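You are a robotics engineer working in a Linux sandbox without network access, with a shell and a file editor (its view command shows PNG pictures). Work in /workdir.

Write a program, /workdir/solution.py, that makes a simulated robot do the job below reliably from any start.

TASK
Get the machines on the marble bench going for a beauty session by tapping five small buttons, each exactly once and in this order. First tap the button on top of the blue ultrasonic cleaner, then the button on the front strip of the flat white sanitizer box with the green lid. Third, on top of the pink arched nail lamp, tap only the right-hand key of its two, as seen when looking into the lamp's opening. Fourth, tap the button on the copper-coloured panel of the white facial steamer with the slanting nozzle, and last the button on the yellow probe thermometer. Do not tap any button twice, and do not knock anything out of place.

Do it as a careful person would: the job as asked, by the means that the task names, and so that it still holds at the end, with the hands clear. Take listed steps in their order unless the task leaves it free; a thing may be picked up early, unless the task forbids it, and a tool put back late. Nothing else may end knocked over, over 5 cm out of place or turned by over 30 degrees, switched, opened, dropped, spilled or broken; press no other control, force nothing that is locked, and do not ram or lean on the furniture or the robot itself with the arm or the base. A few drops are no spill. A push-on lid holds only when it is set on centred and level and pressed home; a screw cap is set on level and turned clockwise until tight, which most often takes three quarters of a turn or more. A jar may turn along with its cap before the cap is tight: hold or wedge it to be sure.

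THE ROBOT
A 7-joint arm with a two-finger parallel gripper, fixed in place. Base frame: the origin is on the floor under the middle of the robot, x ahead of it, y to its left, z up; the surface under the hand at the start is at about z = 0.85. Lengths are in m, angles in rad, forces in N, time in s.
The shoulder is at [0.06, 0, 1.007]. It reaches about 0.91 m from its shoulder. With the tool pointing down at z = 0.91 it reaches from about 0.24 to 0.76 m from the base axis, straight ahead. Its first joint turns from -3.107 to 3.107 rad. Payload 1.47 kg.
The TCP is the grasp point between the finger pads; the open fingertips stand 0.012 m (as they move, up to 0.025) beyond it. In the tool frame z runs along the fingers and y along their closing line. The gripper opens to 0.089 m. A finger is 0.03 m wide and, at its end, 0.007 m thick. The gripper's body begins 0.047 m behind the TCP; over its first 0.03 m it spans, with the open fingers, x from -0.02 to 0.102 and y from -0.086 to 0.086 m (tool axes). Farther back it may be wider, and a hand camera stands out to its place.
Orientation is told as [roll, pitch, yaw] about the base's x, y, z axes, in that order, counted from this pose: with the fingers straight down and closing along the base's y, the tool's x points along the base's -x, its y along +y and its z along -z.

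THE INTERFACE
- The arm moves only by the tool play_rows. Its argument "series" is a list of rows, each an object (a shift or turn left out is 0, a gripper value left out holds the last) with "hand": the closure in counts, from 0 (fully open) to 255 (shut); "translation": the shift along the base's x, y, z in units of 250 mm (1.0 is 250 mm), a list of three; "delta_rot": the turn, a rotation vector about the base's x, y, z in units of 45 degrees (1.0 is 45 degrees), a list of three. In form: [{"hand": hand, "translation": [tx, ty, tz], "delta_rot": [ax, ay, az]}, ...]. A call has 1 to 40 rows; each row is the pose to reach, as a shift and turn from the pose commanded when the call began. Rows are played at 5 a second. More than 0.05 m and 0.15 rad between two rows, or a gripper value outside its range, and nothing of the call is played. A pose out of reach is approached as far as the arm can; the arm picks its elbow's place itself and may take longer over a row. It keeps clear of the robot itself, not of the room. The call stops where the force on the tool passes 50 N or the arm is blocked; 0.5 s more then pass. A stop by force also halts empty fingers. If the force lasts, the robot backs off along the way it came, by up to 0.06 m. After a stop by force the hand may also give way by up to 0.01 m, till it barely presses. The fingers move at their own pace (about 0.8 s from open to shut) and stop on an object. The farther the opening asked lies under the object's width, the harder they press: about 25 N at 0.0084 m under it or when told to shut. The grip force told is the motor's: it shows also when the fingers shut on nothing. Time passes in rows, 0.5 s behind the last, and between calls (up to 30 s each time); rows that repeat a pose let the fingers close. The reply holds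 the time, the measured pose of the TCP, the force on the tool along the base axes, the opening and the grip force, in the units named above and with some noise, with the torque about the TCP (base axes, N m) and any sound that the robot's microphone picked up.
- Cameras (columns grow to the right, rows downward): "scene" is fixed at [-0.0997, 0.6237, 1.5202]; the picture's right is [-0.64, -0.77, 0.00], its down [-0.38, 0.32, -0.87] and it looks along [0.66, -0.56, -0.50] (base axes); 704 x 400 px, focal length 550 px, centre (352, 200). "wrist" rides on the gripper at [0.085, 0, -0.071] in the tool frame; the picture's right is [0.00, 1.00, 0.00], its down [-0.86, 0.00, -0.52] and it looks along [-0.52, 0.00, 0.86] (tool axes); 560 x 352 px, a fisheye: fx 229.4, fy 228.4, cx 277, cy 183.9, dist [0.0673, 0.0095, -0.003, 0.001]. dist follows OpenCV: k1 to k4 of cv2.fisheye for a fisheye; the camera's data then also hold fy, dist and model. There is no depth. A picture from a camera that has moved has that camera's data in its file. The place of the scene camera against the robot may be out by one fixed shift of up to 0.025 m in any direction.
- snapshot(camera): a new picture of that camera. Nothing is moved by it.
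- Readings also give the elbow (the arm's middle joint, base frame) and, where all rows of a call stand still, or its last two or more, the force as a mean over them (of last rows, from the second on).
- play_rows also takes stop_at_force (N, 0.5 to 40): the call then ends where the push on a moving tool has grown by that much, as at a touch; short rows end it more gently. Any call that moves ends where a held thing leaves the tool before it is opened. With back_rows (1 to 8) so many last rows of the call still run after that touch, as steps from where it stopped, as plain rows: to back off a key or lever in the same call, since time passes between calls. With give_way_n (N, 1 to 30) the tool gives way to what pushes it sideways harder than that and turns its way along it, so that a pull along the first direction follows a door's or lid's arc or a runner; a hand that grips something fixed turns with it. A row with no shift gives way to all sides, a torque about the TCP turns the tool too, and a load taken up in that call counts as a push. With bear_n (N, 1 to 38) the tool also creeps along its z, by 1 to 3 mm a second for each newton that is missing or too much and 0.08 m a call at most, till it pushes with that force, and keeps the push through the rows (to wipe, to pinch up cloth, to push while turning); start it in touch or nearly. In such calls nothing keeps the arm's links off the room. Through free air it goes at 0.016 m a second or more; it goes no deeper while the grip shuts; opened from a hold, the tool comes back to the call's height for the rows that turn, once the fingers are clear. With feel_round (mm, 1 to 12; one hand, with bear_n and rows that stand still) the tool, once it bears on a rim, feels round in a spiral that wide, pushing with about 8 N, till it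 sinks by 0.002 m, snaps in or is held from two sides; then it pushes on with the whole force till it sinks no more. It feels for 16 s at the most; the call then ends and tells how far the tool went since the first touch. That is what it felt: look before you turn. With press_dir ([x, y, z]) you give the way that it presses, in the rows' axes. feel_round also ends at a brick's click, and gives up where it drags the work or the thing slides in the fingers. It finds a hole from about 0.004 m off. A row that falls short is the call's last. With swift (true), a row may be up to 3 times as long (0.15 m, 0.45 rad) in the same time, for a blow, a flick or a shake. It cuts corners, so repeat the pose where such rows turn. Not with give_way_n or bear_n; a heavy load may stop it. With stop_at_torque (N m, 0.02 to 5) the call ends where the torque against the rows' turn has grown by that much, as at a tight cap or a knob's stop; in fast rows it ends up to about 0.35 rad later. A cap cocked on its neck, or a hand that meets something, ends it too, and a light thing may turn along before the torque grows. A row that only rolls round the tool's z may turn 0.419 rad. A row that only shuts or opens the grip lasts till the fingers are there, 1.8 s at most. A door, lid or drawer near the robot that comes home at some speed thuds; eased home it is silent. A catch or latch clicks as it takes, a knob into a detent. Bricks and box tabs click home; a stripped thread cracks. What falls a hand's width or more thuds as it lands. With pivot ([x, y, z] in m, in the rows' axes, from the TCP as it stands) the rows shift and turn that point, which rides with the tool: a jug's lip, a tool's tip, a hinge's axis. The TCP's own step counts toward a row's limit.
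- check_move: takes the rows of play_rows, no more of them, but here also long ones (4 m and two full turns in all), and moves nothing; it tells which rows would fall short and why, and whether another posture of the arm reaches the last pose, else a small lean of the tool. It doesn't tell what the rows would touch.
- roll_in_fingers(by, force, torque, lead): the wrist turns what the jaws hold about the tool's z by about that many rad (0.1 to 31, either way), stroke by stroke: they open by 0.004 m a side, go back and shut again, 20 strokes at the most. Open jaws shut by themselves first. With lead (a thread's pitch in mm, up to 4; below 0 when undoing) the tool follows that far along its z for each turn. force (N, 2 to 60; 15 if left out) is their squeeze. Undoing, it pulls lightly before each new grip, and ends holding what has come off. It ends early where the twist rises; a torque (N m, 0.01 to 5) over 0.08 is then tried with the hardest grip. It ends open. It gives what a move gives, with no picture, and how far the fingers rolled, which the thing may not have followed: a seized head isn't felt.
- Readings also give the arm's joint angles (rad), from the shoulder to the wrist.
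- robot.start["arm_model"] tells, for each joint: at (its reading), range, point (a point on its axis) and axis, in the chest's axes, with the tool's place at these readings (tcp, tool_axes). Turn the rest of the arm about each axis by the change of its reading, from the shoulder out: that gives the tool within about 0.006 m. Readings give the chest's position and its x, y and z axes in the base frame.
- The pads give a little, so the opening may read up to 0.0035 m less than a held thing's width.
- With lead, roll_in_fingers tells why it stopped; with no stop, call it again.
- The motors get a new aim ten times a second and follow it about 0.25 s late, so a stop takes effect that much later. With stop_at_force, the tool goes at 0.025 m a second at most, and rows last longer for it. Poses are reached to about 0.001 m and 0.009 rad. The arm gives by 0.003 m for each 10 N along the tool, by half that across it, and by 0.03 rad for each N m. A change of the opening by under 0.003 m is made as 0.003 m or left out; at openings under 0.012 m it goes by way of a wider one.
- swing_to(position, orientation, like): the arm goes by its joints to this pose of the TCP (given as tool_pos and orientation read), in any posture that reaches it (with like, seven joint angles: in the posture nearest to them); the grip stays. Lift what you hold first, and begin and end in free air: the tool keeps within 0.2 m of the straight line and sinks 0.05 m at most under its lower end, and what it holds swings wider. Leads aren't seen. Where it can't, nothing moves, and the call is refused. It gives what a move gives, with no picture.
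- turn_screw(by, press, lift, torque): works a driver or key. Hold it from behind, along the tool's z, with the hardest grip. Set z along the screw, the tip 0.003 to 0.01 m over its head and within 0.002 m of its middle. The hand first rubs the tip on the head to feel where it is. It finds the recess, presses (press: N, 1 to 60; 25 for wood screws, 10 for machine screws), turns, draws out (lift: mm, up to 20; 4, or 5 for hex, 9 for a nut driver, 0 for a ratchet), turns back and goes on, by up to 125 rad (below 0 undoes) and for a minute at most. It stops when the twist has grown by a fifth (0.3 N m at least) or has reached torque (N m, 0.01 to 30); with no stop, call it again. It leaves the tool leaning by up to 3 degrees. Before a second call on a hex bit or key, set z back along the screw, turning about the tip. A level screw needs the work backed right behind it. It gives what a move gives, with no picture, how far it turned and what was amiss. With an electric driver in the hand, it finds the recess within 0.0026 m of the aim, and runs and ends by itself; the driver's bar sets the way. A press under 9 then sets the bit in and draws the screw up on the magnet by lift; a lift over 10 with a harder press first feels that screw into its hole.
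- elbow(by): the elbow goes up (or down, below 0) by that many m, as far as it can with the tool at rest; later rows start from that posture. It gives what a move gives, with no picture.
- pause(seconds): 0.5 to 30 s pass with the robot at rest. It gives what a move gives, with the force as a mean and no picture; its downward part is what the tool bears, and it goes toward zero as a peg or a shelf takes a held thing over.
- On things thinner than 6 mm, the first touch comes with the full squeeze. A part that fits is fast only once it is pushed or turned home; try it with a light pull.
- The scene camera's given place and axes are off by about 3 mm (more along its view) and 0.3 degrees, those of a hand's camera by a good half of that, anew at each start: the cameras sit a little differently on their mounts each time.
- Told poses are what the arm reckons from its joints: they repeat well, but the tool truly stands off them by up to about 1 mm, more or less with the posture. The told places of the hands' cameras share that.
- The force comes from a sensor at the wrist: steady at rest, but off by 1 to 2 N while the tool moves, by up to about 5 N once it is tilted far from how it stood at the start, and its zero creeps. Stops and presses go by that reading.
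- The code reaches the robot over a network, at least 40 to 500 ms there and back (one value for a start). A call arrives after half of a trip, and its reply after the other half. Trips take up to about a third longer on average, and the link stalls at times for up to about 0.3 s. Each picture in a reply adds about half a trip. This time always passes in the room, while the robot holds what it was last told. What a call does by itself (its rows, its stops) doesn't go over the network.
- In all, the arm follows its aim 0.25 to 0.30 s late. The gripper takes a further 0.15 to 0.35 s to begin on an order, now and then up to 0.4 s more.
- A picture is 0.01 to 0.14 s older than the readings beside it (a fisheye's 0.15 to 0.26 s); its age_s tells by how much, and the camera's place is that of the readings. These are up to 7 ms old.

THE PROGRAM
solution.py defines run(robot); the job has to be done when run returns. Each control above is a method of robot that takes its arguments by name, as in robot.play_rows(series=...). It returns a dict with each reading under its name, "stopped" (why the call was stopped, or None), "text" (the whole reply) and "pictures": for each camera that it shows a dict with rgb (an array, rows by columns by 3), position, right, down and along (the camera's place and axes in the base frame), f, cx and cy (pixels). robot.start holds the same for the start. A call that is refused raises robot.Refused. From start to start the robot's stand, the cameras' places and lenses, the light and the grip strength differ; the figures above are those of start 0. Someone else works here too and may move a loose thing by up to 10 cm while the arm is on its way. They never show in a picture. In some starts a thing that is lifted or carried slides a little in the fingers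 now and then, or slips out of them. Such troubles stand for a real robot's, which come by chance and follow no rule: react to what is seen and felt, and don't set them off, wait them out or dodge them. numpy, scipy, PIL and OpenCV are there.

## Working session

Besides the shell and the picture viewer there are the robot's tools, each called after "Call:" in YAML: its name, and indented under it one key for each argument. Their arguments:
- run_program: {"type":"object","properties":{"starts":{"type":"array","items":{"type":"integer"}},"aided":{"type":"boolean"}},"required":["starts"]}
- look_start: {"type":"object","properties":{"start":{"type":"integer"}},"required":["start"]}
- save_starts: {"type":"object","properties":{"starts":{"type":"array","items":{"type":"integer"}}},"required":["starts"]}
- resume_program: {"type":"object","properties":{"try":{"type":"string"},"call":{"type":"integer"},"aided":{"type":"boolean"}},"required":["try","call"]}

Start 0 reads:
time: 0.0
tool_pos: [0.2845, -0.2691, 1.2207]
orientation: [0.0, 0.0, 0.0]
ft_force: [0.0, 0.0, 0.0]
ft_torque: [0.0, 0.0, 0.0]
gripper_width: 0.0888
finger_force: 0.0
joint angles: [-0.852, -0.298, -0.017, 1.602, -0.005, 1.836, 2.272]
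elbow: [0.0361, 0.0261, 1.3029]
chest position: [-0.0001, -0.0, 1.0071]
chest axes: [[1.0, 0.0, 0.0], [0.0, 1.0, 0.0], [0.0, 0.0, 1.0]]
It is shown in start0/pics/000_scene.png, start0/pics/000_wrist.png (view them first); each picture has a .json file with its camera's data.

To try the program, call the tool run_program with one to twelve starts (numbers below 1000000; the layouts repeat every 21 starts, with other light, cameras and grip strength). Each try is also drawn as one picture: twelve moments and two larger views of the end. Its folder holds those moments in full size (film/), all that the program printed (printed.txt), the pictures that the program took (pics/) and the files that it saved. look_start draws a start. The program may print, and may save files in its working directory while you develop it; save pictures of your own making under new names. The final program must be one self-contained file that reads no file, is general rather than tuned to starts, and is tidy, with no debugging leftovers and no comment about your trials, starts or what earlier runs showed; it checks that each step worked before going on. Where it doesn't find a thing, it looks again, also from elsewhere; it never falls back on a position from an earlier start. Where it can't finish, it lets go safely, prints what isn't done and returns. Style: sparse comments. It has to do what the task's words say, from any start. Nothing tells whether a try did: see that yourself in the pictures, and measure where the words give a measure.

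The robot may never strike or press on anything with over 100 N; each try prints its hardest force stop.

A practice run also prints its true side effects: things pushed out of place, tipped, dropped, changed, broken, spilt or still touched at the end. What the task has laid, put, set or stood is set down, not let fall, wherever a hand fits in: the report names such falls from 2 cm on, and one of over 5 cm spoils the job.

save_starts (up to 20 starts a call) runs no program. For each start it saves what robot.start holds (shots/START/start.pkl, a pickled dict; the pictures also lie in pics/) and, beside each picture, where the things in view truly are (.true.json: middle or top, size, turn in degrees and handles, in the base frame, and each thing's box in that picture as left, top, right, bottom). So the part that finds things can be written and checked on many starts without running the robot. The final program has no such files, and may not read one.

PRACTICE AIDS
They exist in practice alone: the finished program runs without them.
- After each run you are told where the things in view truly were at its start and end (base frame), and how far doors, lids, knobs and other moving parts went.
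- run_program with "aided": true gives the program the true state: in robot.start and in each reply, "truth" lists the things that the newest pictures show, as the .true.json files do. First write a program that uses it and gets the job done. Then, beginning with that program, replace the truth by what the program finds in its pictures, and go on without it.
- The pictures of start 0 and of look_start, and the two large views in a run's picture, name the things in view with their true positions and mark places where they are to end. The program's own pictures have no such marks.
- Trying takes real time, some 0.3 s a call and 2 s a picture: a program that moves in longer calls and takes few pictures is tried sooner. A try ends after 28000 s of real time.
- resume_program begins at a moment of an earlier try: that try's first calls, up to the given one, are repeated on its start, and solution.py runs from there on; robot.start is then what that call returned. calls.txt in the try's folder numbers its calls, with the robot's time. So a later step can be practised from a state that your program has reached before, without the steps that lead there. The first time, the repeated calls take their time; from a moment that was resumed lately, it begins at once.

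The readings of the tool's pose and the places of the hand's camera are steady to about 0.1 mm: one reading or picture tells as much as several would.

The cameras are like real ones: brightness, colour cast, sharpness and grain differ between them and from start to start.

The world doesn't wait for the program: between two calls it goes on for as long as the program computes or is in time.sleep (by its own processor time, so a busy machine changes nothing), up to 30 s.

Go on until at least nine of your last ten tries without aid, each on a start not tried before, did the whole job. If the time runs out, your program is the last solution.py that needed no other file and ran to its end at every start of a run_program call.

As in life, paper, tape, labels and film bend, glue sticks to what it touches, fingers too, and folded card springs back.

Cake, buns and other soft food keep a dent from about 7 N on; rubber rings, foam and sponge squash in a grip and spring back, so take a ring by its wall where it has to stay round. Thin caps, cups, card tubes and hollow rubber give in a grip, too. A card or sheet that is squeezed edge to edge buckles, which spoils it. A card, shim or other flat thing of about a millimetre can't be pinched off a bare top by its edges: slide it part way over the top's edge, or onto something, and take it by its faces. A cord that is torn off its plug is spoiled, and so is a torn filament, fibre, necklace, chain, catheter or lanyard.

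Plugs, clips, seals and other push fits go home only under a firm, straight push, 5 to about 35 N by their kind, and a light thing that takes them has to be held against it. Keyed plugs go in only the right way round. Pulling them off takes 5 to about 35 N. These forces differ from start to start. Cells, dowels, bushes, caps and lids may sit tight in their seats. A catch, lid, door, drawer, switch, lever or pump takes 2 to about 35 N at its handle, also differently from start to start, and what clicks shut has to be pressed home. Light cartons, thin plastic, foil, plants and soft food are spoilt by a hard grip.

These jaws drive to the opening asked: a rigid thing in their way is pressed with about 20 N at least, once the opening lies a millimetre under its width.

```bash
cd /workdir; ls -laR . | head -50; cat start0/pics/*.json; nproc; python3 -c "import cv2, scipy, numpy; print(cv2.__version__, scipy.__version__, numpy.__version__)"; pip list 2>/dev/null
```

```text
.:
total 16
drwxr-xr-x  4 agent agent 4096 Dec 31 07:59 .
drwxr-xr-x 22 root  root  4096 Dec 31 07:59 ..
drwxr-xr-x  2 agent agent 4096 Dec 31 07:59 pics
drwxr-xr-x  3 agent agent 4096 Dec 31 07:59 start0

./pics:
total 8
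drwxr-xr-x 2 agent agent 4096 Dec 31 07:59 .
drwxr-xr-x 4 agent agent 4096 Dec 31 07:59 ..

./start0:
total 12
drwxr-xr-x 3 agent agent 4096 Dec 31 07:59 .
drwxr-xr-x 4 agent agent 4096 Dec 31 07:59 ..
drwxr-xr-x 2 agent agent 4096 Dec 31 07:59 pics

./start0/pics:
total 784
drwxr-xr-x 2 agent agent   4096 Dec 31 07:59 .
drwxr-xr-x 3 agent agent   4096 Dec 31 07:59 ..
-rw-r--r-- 1 agent agent    199 Jan  1  1970 000_scene.json
-rw-r--r-- 1 agent agent 494186 Jan  1  1970 000_scene.png
-rw-r--r-- 1 agent agent    272 Jan  1  1970 000_wrist.json
-rw-r--r-- 1 agent agent 286757 Jan  1  1970 000_wrist.png
{"position": [-0.0997, 0.6237, 1.5202], "right": [-0.644, -0.7651, 0.0], "down": [-0.3792, 0.3192, -0.8685], "along": [0.6644, -0.5593, -0.4957], "f": 549.5, "cx": 352.0, "cy": 200.0, "age_s": 0.075}{"position": [0.2001, -0.2699, 1.2915], "right": [-0.0006, 1.0, -0.0004], "down": [0.8562, 0.0008, 0.5167], "along": [0.5167, -0.0001, -0.8562], "f": 229.4, "cx": 277.0, "cy": 183.9, "fy": 228.4, "dist": [0.0673, 0.0095, -0.003, 0.001], "model": "fisheye", "age_s": 0.231}2
4.12.0 1.16.1 2.3.5
```

View /workdir/start0/pics/000_scene.png

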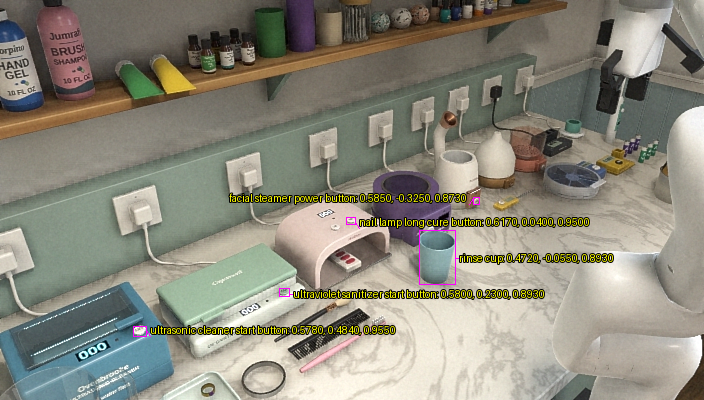

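View /workdir/start0/pics/000_wrist.png

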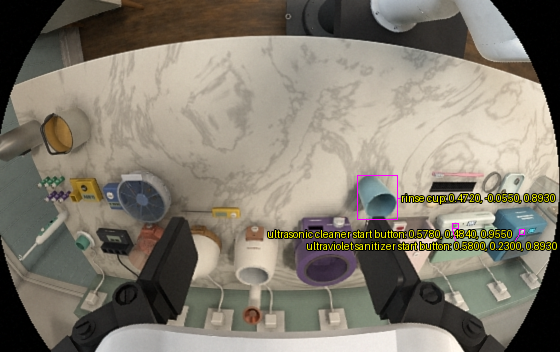

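Call:
save_starts:
  starts: [0,1,2,3,4,5,6,7,8,9,10,11,12,13,14,15,16,17,18,19]

```text
shots/0: start.pkl, pics/000_scene.true.json, pics/000_wrist.true.json
shots/1: start.pkl, pics/000_scene.true.json, pics/000_wrist.true.json
shots/2: start.pkl, pics/000_scene.true.json, pics/000_wrist.true.json
shots/3: start.pkl, pics/000_scene.true.json, pics/000_wrist.true.json
shots/4: start.pkl, pics/000_scene.true.json, pics/000_wrist.true.json
shots/5: start.pkl, pics/000_scene.true.json, pics/000_wrist.true.json
shots/6: start.pkl, pics/000_scene.true.json, pics/000_wrist.true.json
shots/7: start.pkl, pics/000_scene.true.json, pics/000_wrist.true.json
shots/8: start.pkl, pics/000_scene.true.json, pics/000_wrist.true.json
shots/9: start.pkl, pics/000_scene.true.json, pics/000_wrist.true.json
shots/10: start.pkl, pics/000_scene.true.json, pics/000_wrist.true.json
shots/11: start.pkl, pics/000_scene.true.json, pics/000_wrist.true.json
shots/12: start.pkl, pics/000_scene.true.json, pics/000_wrist.true.json
shots/13: start.pkl, pics/000_scene.true.json, pics/000_wrist.true.json
shots/14: start.pkl, pics/000_scene.true.json, pics/000_wrist.true.json
shots/15: start.pkl, pics/000_scene.true.json, pics/000_wrist.true.json
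shots/16: start.pkl, pics/000_scene.true.json, pics/000_wrist.true.json
shots/17: start.pkl, pics/000_scene.true.json, pics/000_wrist.true.json
shots/18: start.pkl, pics/000_scene.true.json, pics/000_wrist.true.json
shots/19: start.pkl, pics/000_scene.true.json, pics/000_wrist.true.json
```

```bash
cd /workdir; ls -R shots | head -30; ls pics | head; cat shots/0/pics/*.true.json
```

```text
shots:
0
1
10
11
12
13
14
15
16
17
18
19
2
3
4
5
6
7
8
9

shots/0:
pics
start.pkl

shots/0/pics:
000_scene.json
000_scene.png
000_scene.true.json
{"time_s": 0.0, "things": [{"name": "ultrasonic cleaner start button", "centre": [0.578, 0.484, 0.955], "handles": [[0.578, 0.484, 0.957]], "moves": "slides", "axis": [0.0, 0.0, -1.0], "now": -0.0, "shut_open": [0.0, 0.003], "box": [133, 326, 146, 336]}, {"name": "ultraviolet sanitizer start button", "centre": [0.58, 0.23, 0.893], "handles": [[0.58, 0.23, 0.895]], "moves": "slides", "axis": [0.0, 0.0, -1.0], "now": -0.0, "shut_open": [0.0, 0.003], "box": [279, 288, 289, 296]}, {"name": "nail lamp long cure button", "centre": [0.617, 0.04, 0.95], "handles": [[0.617, 0.04, 0.952]], "moves": "slides", "axis": [0.0, 0.0, -1.0], "now": -0.0, "shut_open": [0.0, 0.003], "box": [346, 217, 355, 224]}, {"name": "facial steamer power button", "centre": [0.585, -0.325, 0.873], "handles": [[0.583, -0.325, 0.873]], "moves": "slides", "axis": [1.0, 0.0, 0.0], "now": -0.0, "shut_open": [0.0, 0.003], "box": [473, 197, 479, 204]}, {"name": "rinse cup", "centre": [0.472, -0.055, 0.893], "size": [0.07, 0.068, 0.085], "yaw": -90.0, "tilt": 0, "foot_top_z": [0.85, 0.935], "box": [419, 230, 455, 284]}]}{"time_s": 0.0, "things": [{"name": "ultrasonic cleaner start button", "centre": [0.578, 0.484, 0.955], "handles": [[0.578, 0.484, 0.957]], "moves": "slides", "axis":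 [0.0, 0.0, -1.0], "now": -0.0, "shut_open": [0.0, 0.003], "box": [519, 229, 524, 234]}, {"name": "ultraviolet sanitizer start button", "centre": [0.58, 0.23, 0.893], "handles": [[0.58, 0.23, 0.895]], "moves": "slides", "axis": [0.0, 0.0, -1.0], "now": -0.0, "shut_open": [0.0, 0.003], "box": [452, 223, 458, 228]}, {"name": "nail lamp long cure button", "centre": [0.617, 0.04, 0.95], "handles": [[0.617, 0.04, 0.952]], "moves": "slides", "axis": [0.0, 0.0, -1.0], "now": -0.0, "shut_open": [0.0, 0.003]}, {"name": "facial steamer power button", "centre": [0.585, -0.325, 0.873], "handles": [[0.583, -0.325, 0.873]], "moves": "slides", "axis": [1.0, 0.0, 0.0], "now": -0.0, "shut_open": [0.0, 0.003]}, {"name": "rinse cup", "centre": [0.472, -0.055, 0.893], "size": [0.07, 0.068, 0.085], "yaw": -90.0, "tilt": 0, "foot_top_z": [0.85, 0.935], "box": [357, 175, 397, 219]}]}
```

Call:
save_starts:
  starts: [20,21,22,23,24,25,26,27,28,29,30,31,32,33,34,35,36,37,38,39]

```text
shots/20: start.pkl, pics/000_scene.true.json, pics/000_wrist.true.json
shots/21: start.pkl, pics/000_scene.true.json, pics/000_wrist.true.json
shots/22: start.pkl, pics/000_scene.true.json, pics/000_wrist.true.json
shots/23: start.pkl, pics/000_scene.true.json, pics/000_wrist.true.json
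shots/24: start.pkl, pics/000_scene.true.json, pics/000_wrist.true.json
shots/25: start.pkl, pics/000_scene.true.json, pics/000_wrist.true.json
shots/26: start.pkl, pics/000_scene.true.json, pics/000_wrist.true.json
shots/27: start.pkl, pics/000_scene.true.json, pics/000_wrist.true.json
shots/28: start.pkl, pics/000_scene.true.json, pics/000_wrist.true.json
shots/29: start.pkl, pics/000_scene.true.json, pics/000_wrist.true.json
shots/30: start.pkl, pics/000_scene.true.json, pics/000_wrist.true.json
shots/31: start.pkl, pics/000_scene.true.json, pics/000_wrist.true.json
shots/32: start.pkl, pics/000_scene.true.json, pics/000_wrist.true.json
shots/33: start.pkl, pics/000_scene.true.json, pics/000_wrist.true.json
shots/34: start.pkl, pics/000_scene.true.json, pics/000_wrist.true.json
shots/35: start.pkl, pics/000_scene.true.json, pics/000_wrist.true.json
shots/36: start.pkl, pics/000_scene.true.json, pics/000_wrist.true.json
shots/37: start.pkl, pics/000_scene.true.json, pics/000_wrist.true.json
shots/38: start.pkl, pics/000_scene.true.json, pics/000_wrist.true.json
shots/39: start.pkl, pics/000_scene.true.json, pics/000_wrist.true.json
```

```bash
cd /workdir; cat > dump.py <<'E'
import pickle, json, sys, numpy as np
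for s in range(40):
    d=pickle.load(open(f'shots/{s}/start.pkl','rb'))
    if s==0:
        for k,v in d.items():
            if k!='pictures': print(k,v)
        for k,v in d['pictures'].items(): print(k,{a:b for a,b in v.items() if a!='rgb'})
    print('==',s,d['tool_pos'],d['orientation'],d['pictures']['scene']['position'],d['pictures']['scene']['along'],d['pictures']['scene']['f'], d['pictures']['wrist']['f'])
    T={}
    for c in ('scene','wrist'):
        for t in json.load(open(f'shots/{s}/pics/000_{c}.true.json'))['things']:
            T.setdefault(t['name'],[t,''])[1]+= c[0] if 'box' in t else ''
    if s<24:
      for n,(t,c) in T.items(): print('   ',n,t['centre'],t.get('axis'),c)
E
python3 dump.py
```

```text
stopped None
text time: 0.0
tool_pos: [0.2845, -0.2691, 1.2207]
orientation: [0.0, 0.0, 0.0]
ft_force: [0.0, 0.0, 0.0]
ft_torque: [0.0, 0.0, 0.0]
gripper_width: 0.0888
finger_force: 0.0
joint angles: [-0.852, -0.298, -0.017, 1.602, -0.005, 1.836, 2.272]
elbow: [0.0361, 0.0261, 1.3029]
chest position: [-0.0001, -0.0, 1.0071]
chest axes: [[1.0, 0.0, 0.0], [0.0, 1.0, 0.0], [0.0, 0.0, 1.0]]
time 0.0
tool_pos [0.2845, -0.2691, 1.2207]
orientation [0.0, 0.0, 0.0]
ft_force [0.0, 0.0, 0.0]
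ft_torque [0.0, 0.0, 0.0]
gripper_width 0.0888
finger_force 0.0
joint angles [-0.852, -0.298, -0.017, 1.602, -0.005, 1.836, 2.272]
elbow [0.0361, 0.0261, 1.3029]
chest position [-0.0001, -0.0, 1.0071]
chest axes [[1.0, 0.0, 0.0], [0.0, 1.0, 0.0], [0.0, 0.0, 1.0]]
arm_model {'at': [-0.85207, -0.29775, -0.01728, 1.60221, -0.00524, 1.83626, 2.27207], 'range': [[-3.05433, 3.05433], [-2.02458, 2.05949], [-3.05433, 3.05433], [-0.05236, 3.15905], [-3.05433, 3.05433], [-1.65806, 3.10669], [-3.05433, 3.05433]], 'point': [[0.06, 0.0, 0.0], [0.06, 0.0, 0.0], [0.0034, 0.0647, 0.2801], [0.0358, 0.0263, 0.2955], [0.2354, -0.2109, 0.4604], [0.2354, -0.2109, 0.4604], [0.2844, -0.2691, 0.3635]], 'axis': [[0.0, 0.0, 1.0], [0.7527, 0.6584, 0.0], [-0.1931, 0.2208, 0.956], [0.7635, 0.6458, 0.0051], [0.6221, -0.7374, 0.2631], [0.7644, 0.6448, 0.0], [0.0005, -0.0006, -1.0]], 'slides': [False, False, False, False, False, False, False], 'tcp': [0.2845, -0.2692, 0.2137], 'tool_axes': [[-1.0, 0.0005, -0.0005], [0.0005, 1.0, -0.0006], [0.0005, -0.0006, -1.0]]}
scene {'position': array([-0.0997,  0.6237,  1.5202]), 'right': array([-0.644 , -0.7651,  0.    ]), 'down': array([-0.3792,  0.3192, -0.8685]), 'along': array([ 0.6644, -0.5593, -0.4957]), 'f': 549.5, 'cx': 352.0, 'cy': 200.0, 'age_s': 0.075}
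wrist {'position': array([ 0.2001, -0.2699,  1.2915]), 'right': array([-6.e-04,  1.e+00, -4.e-04]), 'down': array([8.562e-01, 8.000e-04, 5.167e-01]), 'along': array([ 5.167e-01, -1.000e-04, -8.562e-01]), 'f': 229.4, 'cx': 277.0, 'cy': 183.9, 'fy': 228.4, 'dist': array([ 0.0673,  0.0095, -0.003 ,  0.001 ]), 'model': 'fisheye', 'age_s': 0.231}
== 0 [0.2845, -0.2691, 1.2207] [0.0, 0.0, 0.0] [-0.0997  0.6237  1.5202] [ 0.6644 -0.5593 -0.4957] 549.5 229.4
    ultrasonic cleaner start button [0.578, 0.484, 0.955] [0.0, 0.0, -1.0] sw
    ultraviolet sanitizer start button [0.58, 0.23, 0.893] [0.0, 0.0, -1.0] sw
    nail lamp long cure button [0.617, 0.04, 0.95] [0.0, 0.0, -1.0] s
    facial steamer power button [0.585, -0.325, 0.873] [1.0, 0.0, 0.0] s
    rinse cup [0.472, -0.055, 0.893] None sw
== 1 [0.2387, -0.313, 1.2291] [0.002, 0.0, -0.002] [-0.0252  0.5824  1.5967] [ 0.5724 -0.5907 -0.5687] 549.5 229.4
    ultrasonic cleaner start button [0.578, 0.384, 0.955] [0.0, 0.0, -1.0] sw
    ultraviolet sanitizer start button [0.58, 0.13, 0.893] [0.0, 0.0, -1.0] s
    nail lamp long cure button [0.617, -0.06, 0.95] [0.0, 0.0, -1.0] s
    rinse cup [0.472, -0.155, 0.893] None sw
== 2 [0.3182, -0.0432, 1.1756] [0.002, 0.002, 0.001] [ 0.3231 -0.7052  1.613 ] [ 0.2198  0.7166 -0.6619] 360.0 229.4
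    ultrasonic cleaner start button [0.578, 0.434, 0.955] [0.0, 0.0, -1.0] w
    nail lamp long cure button [0.617, -0.01, 0.95] [0.0, 0.0, -1.0] w
    facial steamer power button [0.585, -0.375, 0.873] [1.0, 0.0, 0.0] sw
    bath thermometer power button [0.547, -0.425, 0.866] [0.0, 0.0, -1.0] s
    rinse cup [0.472, -0.105, 0.893] None sw
    nail lamp short cure button [0.617, 0.03, 0.95] [0.0, 0.0, -1.0] w
    toothbrush [0.437, 0.156, 0.858] None sw
    wax warmer dial [0.553, -0.174, 0.886] [1.0, 0.0, 0.0] sw
    comb [0.477, 0.155, 0.852] None sw
    powder brush [0.522, 0.156, 0.862] None sw
    nail lamp [0.65, 0.01, 0.898] None sw
    gel nail stand [0.627, 0.01, 0.865] None sw
== 3 [0.3203, 0.0156, 1.2381] [0.0, 0.001, -0.002] [ 0.4371 -0.6865  1.6033] [-0.0105  0.746  -0.6659] 347.1 229.4
    ultrasonic cleaner start button [0.578, 0.484, 0.955] [0.0, 0.0, -1.0] w
    nail lamp long cure button [0.617, 0.04, 0.95] [0.0, 0.0, -1.0] w
    bath thermometer power button [0.547, -0.375, 0.866] [0.0, 0.0, -1.0] s
    rinse cup [0.472, -0.055, 0.893] None sw
    nail lamp short cure button [0.617, 0.08, 0.95] [0.0, 0.0, -1.0] w
    toothbrush [0.437, 0.206, 0.858] None sw
    wax warmer dial [0.553, -0.124, 0.886] [1.0, 0.0, 0.0] sw
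== 4 [0.312, 0.2203, 1.2356] [0.0, -0.002, 0.0] [ 0.0087 -0.5162  1.7072] [ 0.5266  0.4817 -0.7004] 431.2 229.4
    ultrasonic cleaner start button [0.578, 0.384, 0.955] [0.0, 0.0, -1.0] w
    ultraviolet sanitizer start button [0.58, 0.13, 0.893] [0.0, 0.0, -1.0] w
    nail lamp long cure button [0.617, -0.06, 0.95] [0.0, 0.0, -1.0] s
    facial steamer power button [0.585, -0.425, 0.873] [1.0, 0.0, 0.0] sw
    bath thermometer power button [0.547, -0.475, 0.866] [0.0, 0.0, -1.0] s
    bangle [0.462, 0.25, 0.854] None sw
    toothbrush [0.437, 0.106, 0.858] None sw
    comb [0.477, 0.105, 0.852] None sw
    finger ring [0.457, 0.372, 0.857] None ssww
    trinket dish [0.477, 0.35, 0.857] None sw
== 5 [0.3172, -0.2926, 1.2016] [0.0, -0.002, 0.002] [ 0.3127 -0.5421  1.7748] [ 0.1956  0.5673 -0.8   ] 336.3 229.4
    ultrasonic cleaner start button [0.578, 0.434, 0.955] [0.0, 0.0, -1.0] w
    ultraviolet sanitizer start button [0.58, 0.18, 0.893] [0.0, 0.0, -1.0] w
    facial steamer power button [0.585, -0.375, 0.873] [1.0, 0.0, 0.0] w
    rinse cup [0.472, -0.105, 0.893] None sw
    wax warmer dial [0.553, -0.174, 0.886] [1.0, 0.0, 0.0] sw
    bath thermometer [0.547, -0.488, 0.856] None sw
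== 6 [0.3049, -0.2456, 1.2379] [-0.004, 0.0, 0.001] [0.3862 0.7707 1.6263] [ 0.1374 -0.7169 -0.6835] 415.3 229.4
    ultrasonic cleaner start button [0.578, 0.484, 0.955] [0.0, 0.0, -1.0] sw
    ultraviolet sanitizer start button [0.58, 0.23, 0.893] [0.0, 0.0, -1.0] sw
    nail lamp long cure button [0.617, 0.04, 0.95] [0.0, 0.0, -1.0] s
    rinse cup [0.472, -0.055, 0.893] None sw
    wax warmer dial [0.553, -0.124, 0.886] [1.0, 0.0, 0.0] sw
== 7 [0.3679, 0.0284, 1.2401] [0.0, 0.0, 0.0] [ 0.2053 -0.647   1.6998] [ 0.3601  0.5994 -0.7149] 380.9 229.4
    ultrasonic cleaner start button [0.578, 0.384, 0.955] [0.0, 0.0, -1.0] w
    ultraviolet sanitizer start button [0.58, 0.13, 0.893] [0.0, 0.0, -1.0] w
    nail lamp long cure button [0.617, -0.06, 0.95] [0.0, 0.0, -1.0] w
    facial steamer power button [0.585, -0.425, 0.873] [1.0, 0.0, 0.0] s
    bath thermometer power button [0.547, -0.475, 0.866] [0.0, 0.0, -1.0] s
    nail lamp short cure button [0.617, -0.02, 0.95] [0.0, 0.0, -1.0] w
    toothbrush [0.437, 0.106, 0.858] None sw
    comb [0.477, 0.105, 0.852] None sw
    rinse cup [0.472, -0.155, 0.893] None sw
    powder brush [0.522, 0.106, 0.862] None sw
    nail lamp [0.65, -0.04, 0.898] None sw
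== 8 [0.3498, 0.1808, 1.1494] [0.0, 0.0, 0.0] [ 0.3189 -0.7746  1.5072] [ 0.2091  0.794  -0.5708] 378.6 229.4
    ultrasonic cleaner start button [0.578, 0.434, 0.955] [0.0, 0.0, -1.0] w
    ultraviolet sanitizer start button [0.58, 0.18, 0.893] [0.0, 0.0, -1.0] w
    facial steamer power button [0.585, -0.375, 0.873] [1.0, 0.0, 0.0] sw
    bath thermometer power button [0.547, -0.425, 0.866] [0.0, 0.0, -1.0] sw
    toothbrush [0.437, 0.156, 0.858] None sw
    comb [0.477, 0.155, 0.852] None sw
    bangle [0.462, 0.3, 0.854] None sw
    powder brush [0.522, 0.156, 0.862] None sw
    nail lamp short cure button [0.617, 0.03, 0.95] [0.0, 0.0, -1.0] w
    finger ring [0.497, 0.378, 0.857] None ww
    trinket dish [0.477, 0.4, 0.857] None sw
    ultraviolet sanitizer lid [0.651, 0.251, 0.909] [0.0, 1.0, 0.0] sw
    ultraviolet sanitizer [0.64, 0.25, 0.876] None sw
    rinse cup [0.472, -0.105, 0.893] None sw
    nail lamp [0.65, 0.01, 0.898] None sw
== 9 [0.3608, -0.2526, 1.1844] [0.0, 0.0, 0.0] [ 0.5059 -0.7548  1.4917] [-0.1122  0.8117 -0.5733] 366.1 229.4
    ultrasonic cleaner start button [0.578, 0.484, 0.955] [0.0, 0.0, -1.0] w
    ultraviolet sanitizer start button [0.58, 0.23, 0.893] [0.0, 0.0, -1.0] w
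    nail lamp long cure button [0.617, 0.04, 0.95] [0.0, 0.0, -1.0] w
    facial steamer power button [0.585, -0.325, 0.873] [1.0, 0.0, 0.0] sw
    bath thermometer power button [0.547, -0.375, 0.866] [0.0, 0.0, -1.0] s
    rinse cup [0.472, -0.055, 0.893] None sw
    wax warmer dial [0.553, -0.124, 0.886] [1.0, 0.0, 0.0] sw
    bath thermometer [0.547, -0.438, 0.856] None sw
    facial steamer [0.66, -0.325, 0.958] None sw
    wax warmer [0.645, -0.15, 0.899] None sw
    diffuser cover [0.652, -0.475, 0.934] None sw
== 10 [0.4019, -0.0121, 1.1782] [0.0, 0.0, 0.0] [ 0.2195 -0.7253  1.6191] [ 0.312   0.6888 -0.6543] 376.1 229.4
    ultrasonic cleaner start button [0.578, 0.384, 0.955] [0.0, 0.0, -1.0] w
    ultraviolet sanitizer start button [0.58, 0.13, 0.893] [0.0, 0.0, -1.0] w
    nail lamp long cure button [0.617, -0.06, 0.95] [0.0, 0.0, -1.0] sw
    facial steamer power button [0.585, -0.425, 0.873] [1.0, 0.0, 0.0] sw
    bath thermometer power button [0.547, -0.475, 0.866] [0.0, 0.0, -1.0] sw
    nail lamp short cure button [0.617, -0.02, 0.95] [0.0, 0.0, -1.0] w
    rinse cup [0.472, -0.155, 0.893] None sw
    toothbrush [0.437, 0.106, 0.858] None sw
    powder brush [0.522, 0.106, 0.862] None sw
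    comb [0.477, 0.105, 0.852] None sw
    nail lamp [0.65, -0.04, 0.898] None sw
    gel nail stand [0.627, -0.04, 0.865] None sw
    wax warmer dial [0.553, -0.224, 0.886] [1.0, 0.0, 0.0] sw
    bangle [0.462, 0.25, 0.854] None sw
    ultraviolet sanitizer lid [0.651, 0.201, 0.909] [0.0, 1.0, 0.0] sw
    ultraviolet sanitizer [0.64, 0.2, 0.876] None sw
== 11 [0.3296, -0.1688, 1.2295] [0.0, 0.0, 0.0] [0.0622 0.6461 1.5949] [ 0.5029 -0.6244 -0.5977] 549.5 229.4
    ultrasonic cleaner start button [0.578, 0.434, 0.955] [0.0, 0.0, -1.0] sw
    ultraviolet sanitizer start button [0.58, 0.18, 0.893] [0.0, 0.0, -1.0] sw
    nail lamp long cure button [0.617, -0.01, 0.95] [0.0, 0.0, -1.0] sw
    rinse cup [0.472, -0.105, 0.893] None sw
    wax warmer dial [0.553, -0.174, 0.886] [1.0, 0.0, 0.0] sw
    nail lamp short cure button [0.617, 0.03, 0.95] [0.0, 0.0, -1.0] s
== 12 [0.3656, -0.2838, 1.1656] [0.0, 0.0, 0.0] [0.4785 0.5627 1.7724] [-0.0487 -0.5819 -0.8118] 370.6 229.4
    ultrasonic cleaner start button [0.578, 0.384, 0.955] [0.0, 0.0, -1.0] sw
    ultraviolet sanitizer start button [0.58, 0.13, 0.893] [0.0, 0.0, -1.0] sw
    facial steamer power button [0.585, -0.425, 0.873] [1.0, 0.0, 0.0] w
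    rinse cup [0.472, -0.155, 0.893] None sw
    wax warmer dial [0.553, -0.224, 0.886] [1.0, 0.0, 0.0] sw
    wax warmer [0.645, -0.25, 0.899] None sw
    facial steamer [0.66, -0.425, 0.958] None sw
    bath thermometer [0.547, -0.538, 0.856] None sw
    nail lamp short cure button [0.617, -0.02, 0.95] [0.0, 0.0, -1.0] sw
== 13 [0.3914, 0.0037, 1.2052] [0.002, 0.002, 0.003] [0.4304 0.7551 1.5953] [ 0.0566 -0.7511 -0.6578] 418.9 229.4
    ultrasonic cleaner start button [0.578, 0.434, 0.955] [0.0, 0.0, -1.0] sw
    ultraviolet sanitizer start button [0.58, 0.18, 0.893] [0.0, 0.0, -1.0] sw
    nail lamp long cure button [0.617, -0.01, 0.95] [0.0, 0.0, -1.0] sw
    facial steamer power button [0.585, -0.375, 0.873] [1.0, 0.0, 0.0] w
    bath thermometer power button [0.547, -0.425, 0.866] [0.0, 0.0, -1.0] w
    nail lamp short cure button [0.617, 0.03, 0.95] [0.0, 0.0, -1.0] sw
    rinse cup [0.472, -0.105, 0.893] None sw
    toothbrush [0.437, 0.156, 0.858] None sw
    powder brush [0.522, 0.156, 0.862] None sw
    comb [0.477, 0.155, 0.852] None sw
    wax warmer dial [0.553, -0.174, 0.886] [1.0, 0.0, 0.0] sw
    nail lamp [0.65, 0.01, 0.898] None sw
    gel nail stand [0.627, 0.01, 0.865] None sw
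    wax warmer [0.645, -0.2, 0.899] None sw
== 14 [0.4053, 0.2522, 1.1881] [-0.002, 0.0, 0.0] [ 0.3055 -0.6602  1.7173] [ 0.2077  0.6307 -0.7478] 347.1 229.4
    ultrasonic cleaner start button [0.578, 0.384, 0.955] [0.0, 0.0, -1.0] w
    ultraviolet sanitizer start button [0.58, 0.13, 0.893] [0.0, 0.0, -1.0] w
    nail lamp long cure button [0.617, -0.06, 0.95] [0.0, 0.0, -1.0] w
    facial steamer power button [0.585, -0.425, 0.873] [1.0, 0.0, 0.0] w
    bath thermometer power button [0.547, -0.475, 0.866] [0.0, 0.0, -1.0] sw
    bangle [0.462, 0.25, 0.854] None sw
    finger ring [0.497, 0.328, 0.857] None ww
    trinket dish [0.477, 0.35, 0.857] None sw
    toothbrush [0.437, 0.106, 0.858] None sw
    comb [0.477, 0.105, 0.852] None sw
    ultraviolet sanitizer lid [0.651, 0.201, 0.909] [0.0, 1.0, 0.0] sw
    ultrasonic cleaner lid [0.649, 0.448, 0.955] [0.0, 1.0, 0.0] sw
    measuring jug [0.482, 0.515, 0.922] None sw
    powder brush [0.522, 0.106, 0.862] None sw
    ultraviolet sanitizer [0.64, 0.2, 0.876] None sw
== 15 [0.3872, 0.2763, 1.1677] [0.0, 0.0, 0.0] [ 0.418  -0.572   1.7634] [ 0.0336  0.5957 -0.8025] 324.3 229.4
    ultraviolet sanitizer start button [0.58, 0.18, 0.893] [0.0, 0.0, -1.0] w
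    nail lamp long cure button [0.617, -0.01, 0.95] [0.0, 0.0, -1.0] w
    facial steamer power button [0.585, -0.375, 0.873] [1.0, 0.0, 0.0] w
    bath thermometer power button [0.547, -0.425, 0.866] [0.0, 0.0, -1.0] w
    bangle [0.462, 0.3, 0.854] None sw
    toothbrush [0.437, 0.156, 0.858] None sw
    finger ring [0.497, 0.378, 0.857] None ww
    trinket dish [0.477, 0.4, 0.857] None sw
    comb [0.477, 0.155, 0.852] None sw
    powder brush [0.522, 0.156, 0.862] None sw
    ultraviolet sanitizer lid [0.651, 0.251, 0.909] [0.0, 1.0, 0.0] sw
    ultraviolet sanitizer [0.64, 0.25, 0.876] None sw
    measuring jug [0.482, 0.565, 0.922] None sw
    nail lamp short cure button [0.617, 0.03, 0.95] [0.0, 0.0, -1.0] w
    ultrasonic cleaner lid [0.649, 0.498, 0.955] [0.0, 1.0, 0.0] sw
== 16 [0.2979, 0.1174, 1.1946] [0.0, 0.0, 0.0] [ 0.4066 -0.713   1.6157] [ 0.0416  0.7325 -0.6795] 342.3 229.4
    ultrasonic cleaner start button [0.578, 0.434, 0.955] [0.0, 0.0, -1.0] w
    ultraviolet sanitizer start button [0.58, 0.18, 0.893] [0.0, 0.0, -1.0] w
    nail lamp long cure button [0.617, -0.01, 0.95] [0.0, 0.0, -1.0] w
    facial steamer power button [0.585, -0.375, 0.873] [1.0, 0.0, 0.0] w
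    bath thermometer power button [0.547, -0.425, 0.866] [0.0, 0.0, -1.0] s
    toothbrush [0.437, 0.156, 0.858] None sw
    comb [0.477, 0.155, 0.852] None sw
    powder brush [0.522, 0.156, 0.862] None sw
    nail lamp short cure button [0.617, 0.03, 0.95] [0.0, 0.0, -1.0] w
    rinse cup [0.472, -0.105, 0.893] None sw
    bangle [0.462, 0.3, 0.854] None sw
== 17 [0.3912, -0.009, 1.139] [0.0, 0.0, -0.002] [ 0.2486 -0.8664  1.9471] [ 0.1817  0.6691 -0.7206] 476.0 229.4
    ultrasonic cleaner start button [0.578, 0.434, 0.955] [0.0, 0.0, -1.0] w
    nail lamp long cure button [0.617, -0.01, 0.95] [0.0, 0.0, -1.0] w
    facial steamer power button [0.585, -0.375, 0.873] [1.0, 0.0, 0.0] w
    bath thermometer power button [0.547, -0.425, 0.866] [0.0, 0.0, -1.0] w
    rinse cup [0.472, -0.105, 0.893] None sw
    nail lamp short cure button [0.617, 0.03, 0.95] [0.0, 0.0, -1.0] w
    toothbrush [0.437, 0.156, 0.858] None sw
    powder brush [0.522, 0.156, 0.862] None sw
    comb [0.477, 0.155, 0.852] None sw
    wax warmer dial [0.553, -0.174, 0.886] [1.0, 0.0, 0.0] sw
    nail lamp [0.65, 0.01, 0.898] None sw
    gel nail stand [0.627, 0.01, 0.865] None sw
    wax warmer [0.645, -0.2, 0.899] None sw
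    bangle [0.462, 0.3, 0.854] None sw
    ultraviolet sanitizer lid [0.651, 0.251, 0.909] [0.0, 1.0, 0.0] sw
    ultraviolet sanitizer [0.64, 0.25, 0.876] None sw
== 18 [0.3248, -0.2975, 1.2459] [0.0, -0.002, 0.0] [ 0.4472 -0.7381  1.583 ] [-0.0218  0.7545 -0.656 ] 344.7 229.4
    ultrasonic cleaner start button [0.578, 0.434, 0.955] [0.0, 0.0, -1.0] w
    ultraviolet sanitizer start button [0.58, 0.18, 0.893] [0.0, 0.0, -1.0] w
    nail lamp long cure button [0.617, -0.01, 0.95] [0.0, 0.0, -1.0] w
    facial steamer power button [0.585, -0.375, 0.873] [1.0, 0.0, 0.0] s
    bath thermometer power button [0.547, -0.425, 0.866] [0.0, 0.0, -1.0] s
    rinse cup [0.472, -0.105, 0.893] None sw
    wax warmer dial [0.553, -0.174, 0.886] [1.0, 0.0, 0.0] sw
== 19 [0.3862, 0.2547, 1.1859] [-0.001, 0.002, 0.002] [0.3887 0.8217 2.0313] [ 0.0706 -0.6133 -0.7867] 519.7 229.4
    ultrasonic cleaner start button [0.578, 0.434, 0.955] [0.0, 0.0, -1.0] s
    ultraviolet sanitizer start button [0.58, 0.18, 0.893] [0.0, 0.0, -1.0] sw
    nail lamp long cure button [0.617, -0.01, 0.95] [0.0, 0.0, -1.0] sw
    facial steamer power button [0.585, -0.375, 0.873] [1.0, 0.0, 0.0] w
    bath thermometer power button [0.547, -0.425, 0.866] [0.0, 0.0, -1.0] w
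    bangle [0.462, 0.3, 0.854] None sw
    toothbrush [0.437, 0.156, 0.858] None sw
    comb [0.477, 0.155, 0.852] None sw
    finger ring [0.497, 0.378, 0.857] None ssww
    trinket dish [0.477, 0.4, 0.857] None sw
    powder brush [0.522, 0.156, 0.862] None sw
    ultraviolet sanitizer lid [0.651, 0.251, 0.909] [0.0, 1.0, 0.0] sw
    nail lamp short cure button [0.617, 0.03, 0.95] [0.0, 0.0, -1.0] s
    ultraviolet sanitizer [0.64, 0.25, 0.876] None sw
    ultrasonic cleaner lid [0.649, 0.498, 0.955] [0.0, 1.0, 0.0] sw
== 20 [0.3982, -0.1837, 1.1738] [0.0, 0.0, 0.0] [0.2306 0.5475 1.77  ] [ 0.3019 -0.5101 -0.8054] 393.4 229.4
    ultrasonic cleaner start button [0.578, 0.434, 0.955] [0.0, 0.0, -1.0] sw
    ultraviolet sanitizer start button [0.58, 0.18, 0.893] [0.0, 0.0, -1.0] sw
    nail lamp long cure button [0.617, -0.01, 0.95] [0.0, 0.0, -1.0] s
    facial steamer power button [0.585, -0.375, 0.873] [1.0, 0.0, 0.0] w
    bath thermometer power button [0.547, -0.425, 0.866] [0.0, 0.0, -1.0] w
    rinse cup [0.472, -0.105, 0.893] None sw
    wax warmer dial [0.553, -0.174, 0.886] [1.0, 0.0, 0.0] sw
    wax warmer [0.645, -0.2, 0.899] None sw
    nail lamp short cure button [0.617, 0.03, 0.95] [0.0, 0.0, -1.0] s
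    facial steamer [0.66, -0.375, 0.958] None sw
    nail lamp [0.65, 0.01, 0.898] None sw
    gel nail stand [0.627, 0.01, 0.865] None sw
    bath thermometer [0.547, -0.488, 0.856] None sw
== 21 [0.3771, -0.1072, 1.1996] [0.0, 0.0, 0.003] [0.2659 0.7282 1.6517] [ 0.2826 -0.6688 -0.6877] 444.5 229.4
    ultrasonic cleaner start button [0.578, 0.484, 0.955] [0.0, 0.0, -1.0] sw
    ultraviolet sanitizer start button [0.58, 0.23, 0.893] [0.0, 0.0, -1.0] sw
    nail lamp long cure button [0.617, 0.04, 0.95] [0.0, 0.0, -1.0] sw
    facial steamer power button [0.585, -0.325, 0.873] [1.0, 0.0, 0.0] w
    rinse cup [0.472, -0.055, 0.893] None sw
    wax warmer dial [0.553, -0.124, 0.886] [1.0, 0.0, 0.0] sw
    nail lamp short cure button [0.617, 0.08, 0.95] [0.0, 0.0, -1.0] s
    wax warmer [0.645, -0.15, 0.899] None sw
    nail lamp [0.65, 0.06, 0.898] None sw
== 22 [0.3497, -0.0753, 1.2463] [0.0, 0.0, 0.005] [0.3181 0.5729 1.7516] [ 0.2053 -0.587  -0.7831] 387.5 229.4
    ultrasonic cleaner start button [0.578, 0.384, 0.955] [0.0, 0.0, -1.0] sw
    ultraviolet sanitizer start button [0.58, 0.13, 0.893] [0.0, 0.0, -1.0] s
    nail lamp long cure button [0.617, -0.06, 0.95] [0.0, 0.0, -1.0] w
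    rinse cup [0.472, -0.155, 0.893] None sw
    nail lamp short cure button [0.617, -0.02, 0.95] [0.0, 0.0, -1.0] sw
    toothbrush [0.437, 0.106, 0.858] None sw
    wax warmer dial [0.553, -0.224, 0.886] [1.0, 0.0, 0.0] sw
    powder brush [0.522, 0.106, 0.862] None sw
== 23 [0.3184, -0.0368, 1.1904] [0.0, 0.002, 0.0] [ 0.2097 -0.7019  1.5784] [ 0.3258  0.7148 -0.6188] 384.0 229.4
    ultrasonic cleaner start button [0.578, 0.434, 0.955] [0.0, 0.0, -1.0] w
    nail lamp long cure button [0.617, -0.01, 0.95] [0.0, 0.0, -1.0] w
    facial steamer power button [0.585, -0.375, 0.873] [1.0, 0.0, 0.0] sw
    bath thermometer power button [0.547, -0.425, 0.866] [0.0, 0.0, -1.0] s
    rinse cup [0.472, -0.105, 0.893] None sw
    nail lamp short cure button [0.617, 0.03, 0.95] [0.0, 0.0, -1.0] w
    toothbrush [0.437, 0.156, 0.858] None sw
    wax warmer dial [0.553, -0.174, 0.886] [1.0, 0.0, 0.0] sw
    comb [0.477, 0.155, 0.852] None sw
    powder brush [0.522, 0.156, 0.862] None sw
    nail lamp [0.65, 0.01, 0.898] None sw
== 24 [0.3498, -0.1758, 1.2393] [-0.002, -0.002, 0.004] [ 0.4303 -0.5665  1.7367] [ 0.0095  0.63   -0.7765] 329.4 229.4
== 25 [0.405, 0.0084, 1.1473] [0.0, 0.0, 0.0] [ 0.4604 -0.7812  2.0872] [-0.0132  0.5625 -0.8267] 442.5 229.4
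== 26 [0.3592, -0.156, 1.2408] [0.0, 0.0, 0.0] [0.3158 0.5324 1.8019] [ 0.2047 -0.4981 -0.8426] 360.4 229.4
== 27 [0.3496, -0.2298, 1.1809] [-0.002, 0.0, -0.002] [ 0.4035 -0.4864  1.8009] [ 0.0704  0.5611 -0.8248] 326.8 229.4
== 28 [0.3817, -0.0866, 1.2455] [0.002, 0.0, -0.002] [0.4293 0.6805 1.6556] [ 0.0619 -0.7113 -0.7002] 411.3 229.4
== 29 [0.3006, -0.353, 1.1855] [0.0, 0.0, 0.0] [0.1573 0.5729 1.7223] [ 0.3883 -0.5405 -0.7464] 445.5 229.4
== 30 [0.3532, 0.2453, 1.2047] [-0.003, 0.002, 0.0] [ 0.3608 -0.7461  1.5019] [ 0.1227  0.8144 -0.5672] 376.7 229.4
== 31 [0.3544, -0.2969, 1.1591] [0.0, 0.0, 0.002] [-0.1112  0.7524  1.8976] [ 0.4856 -0.5871 -0.6477] 549.5 229.4
== 32 [0.3226, -0.2283, 1.2275] [0.0, 0.0, 0.0] [0.6425 1.0796 1.7124] [-0.1843 -0.8001 -0.5708] 549.5 229.4
== 33 [0.2188, -0.3039, 1.2316] [0.0, 0.0, 0.0] [0.2428 0.4866 1.8186] [ 0.271  -0.475  -0.8372] 376.9 229.4
== 34 [0.4592, 0.2164, 1.1477] [0.0, 0.0, 0.0] [-0.0391 -0.5658  1.5731] [ 0.6147  0.5141 -0.5983] 549.5 229.4
== 35 [0.358, 0.082, 1.2253] [0.0, 0.0, 0.0] [ 0.1006 -0.7303  1.5462] [ 0.4785  0.669  -0.5688] 427.4 229.4
== 36 [0.3761, -0.1096, 1.2146] [0.0, 0.0, 0.0] [0.3017 0.5957 1.7503] [ 0.23   -0.5725 -0.787 ] 391.0 229.4
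== 37 [0.4055, -0.2875, 1.1441] [0.0, 0.0, 0.0] [0.4259 0.6172 1.7473] [ 0.0784 -0.6066 -0.7911] 378.4 229.4
== 38 [0.4249, 0.0987, 1.1455] [0.001, 0.0, -0.002] [ 0.4449 -0.7863  1.5057] [-0.0233  0.8085 -0.588 ] 359.6 229.4
== 39 [0.2971, 0.255, 1.2283] [0.0, 0.0, 0.0] [0.2724 0.6424 1.7009] [ 0.3449 -0.5826 -0.736 ] 432.7 229.4
```

```bash
cd /workdir; mkdir -p dev; cat > dev/mont.py <<'E'
import pickle, numpy as np, cv2
for name,ss in (('a',range(0,9)),('b',range(9,21))):
  for c in ('scene','wrist'):
    ims=[]
    for s in ss:
        d=pickle.load(open(f'shots/{s}/start.pkl','rb'))
        im=d['pictures'][c]['rgb'][:,:,::-1].copy()
        cv2.putText(im,str(s),(5,20),0,0.7,(0,255,255),2)
        ims.append(im)
    rows=[np.hstack(ims[i:i+3]) for i in range(0,len(ims),3)]
    cv2.imwrite(f'dev/m_{name}_{c}.png',np.vstack(rows))
E
python3 dev/mont.py
```

```text
(no output)
```

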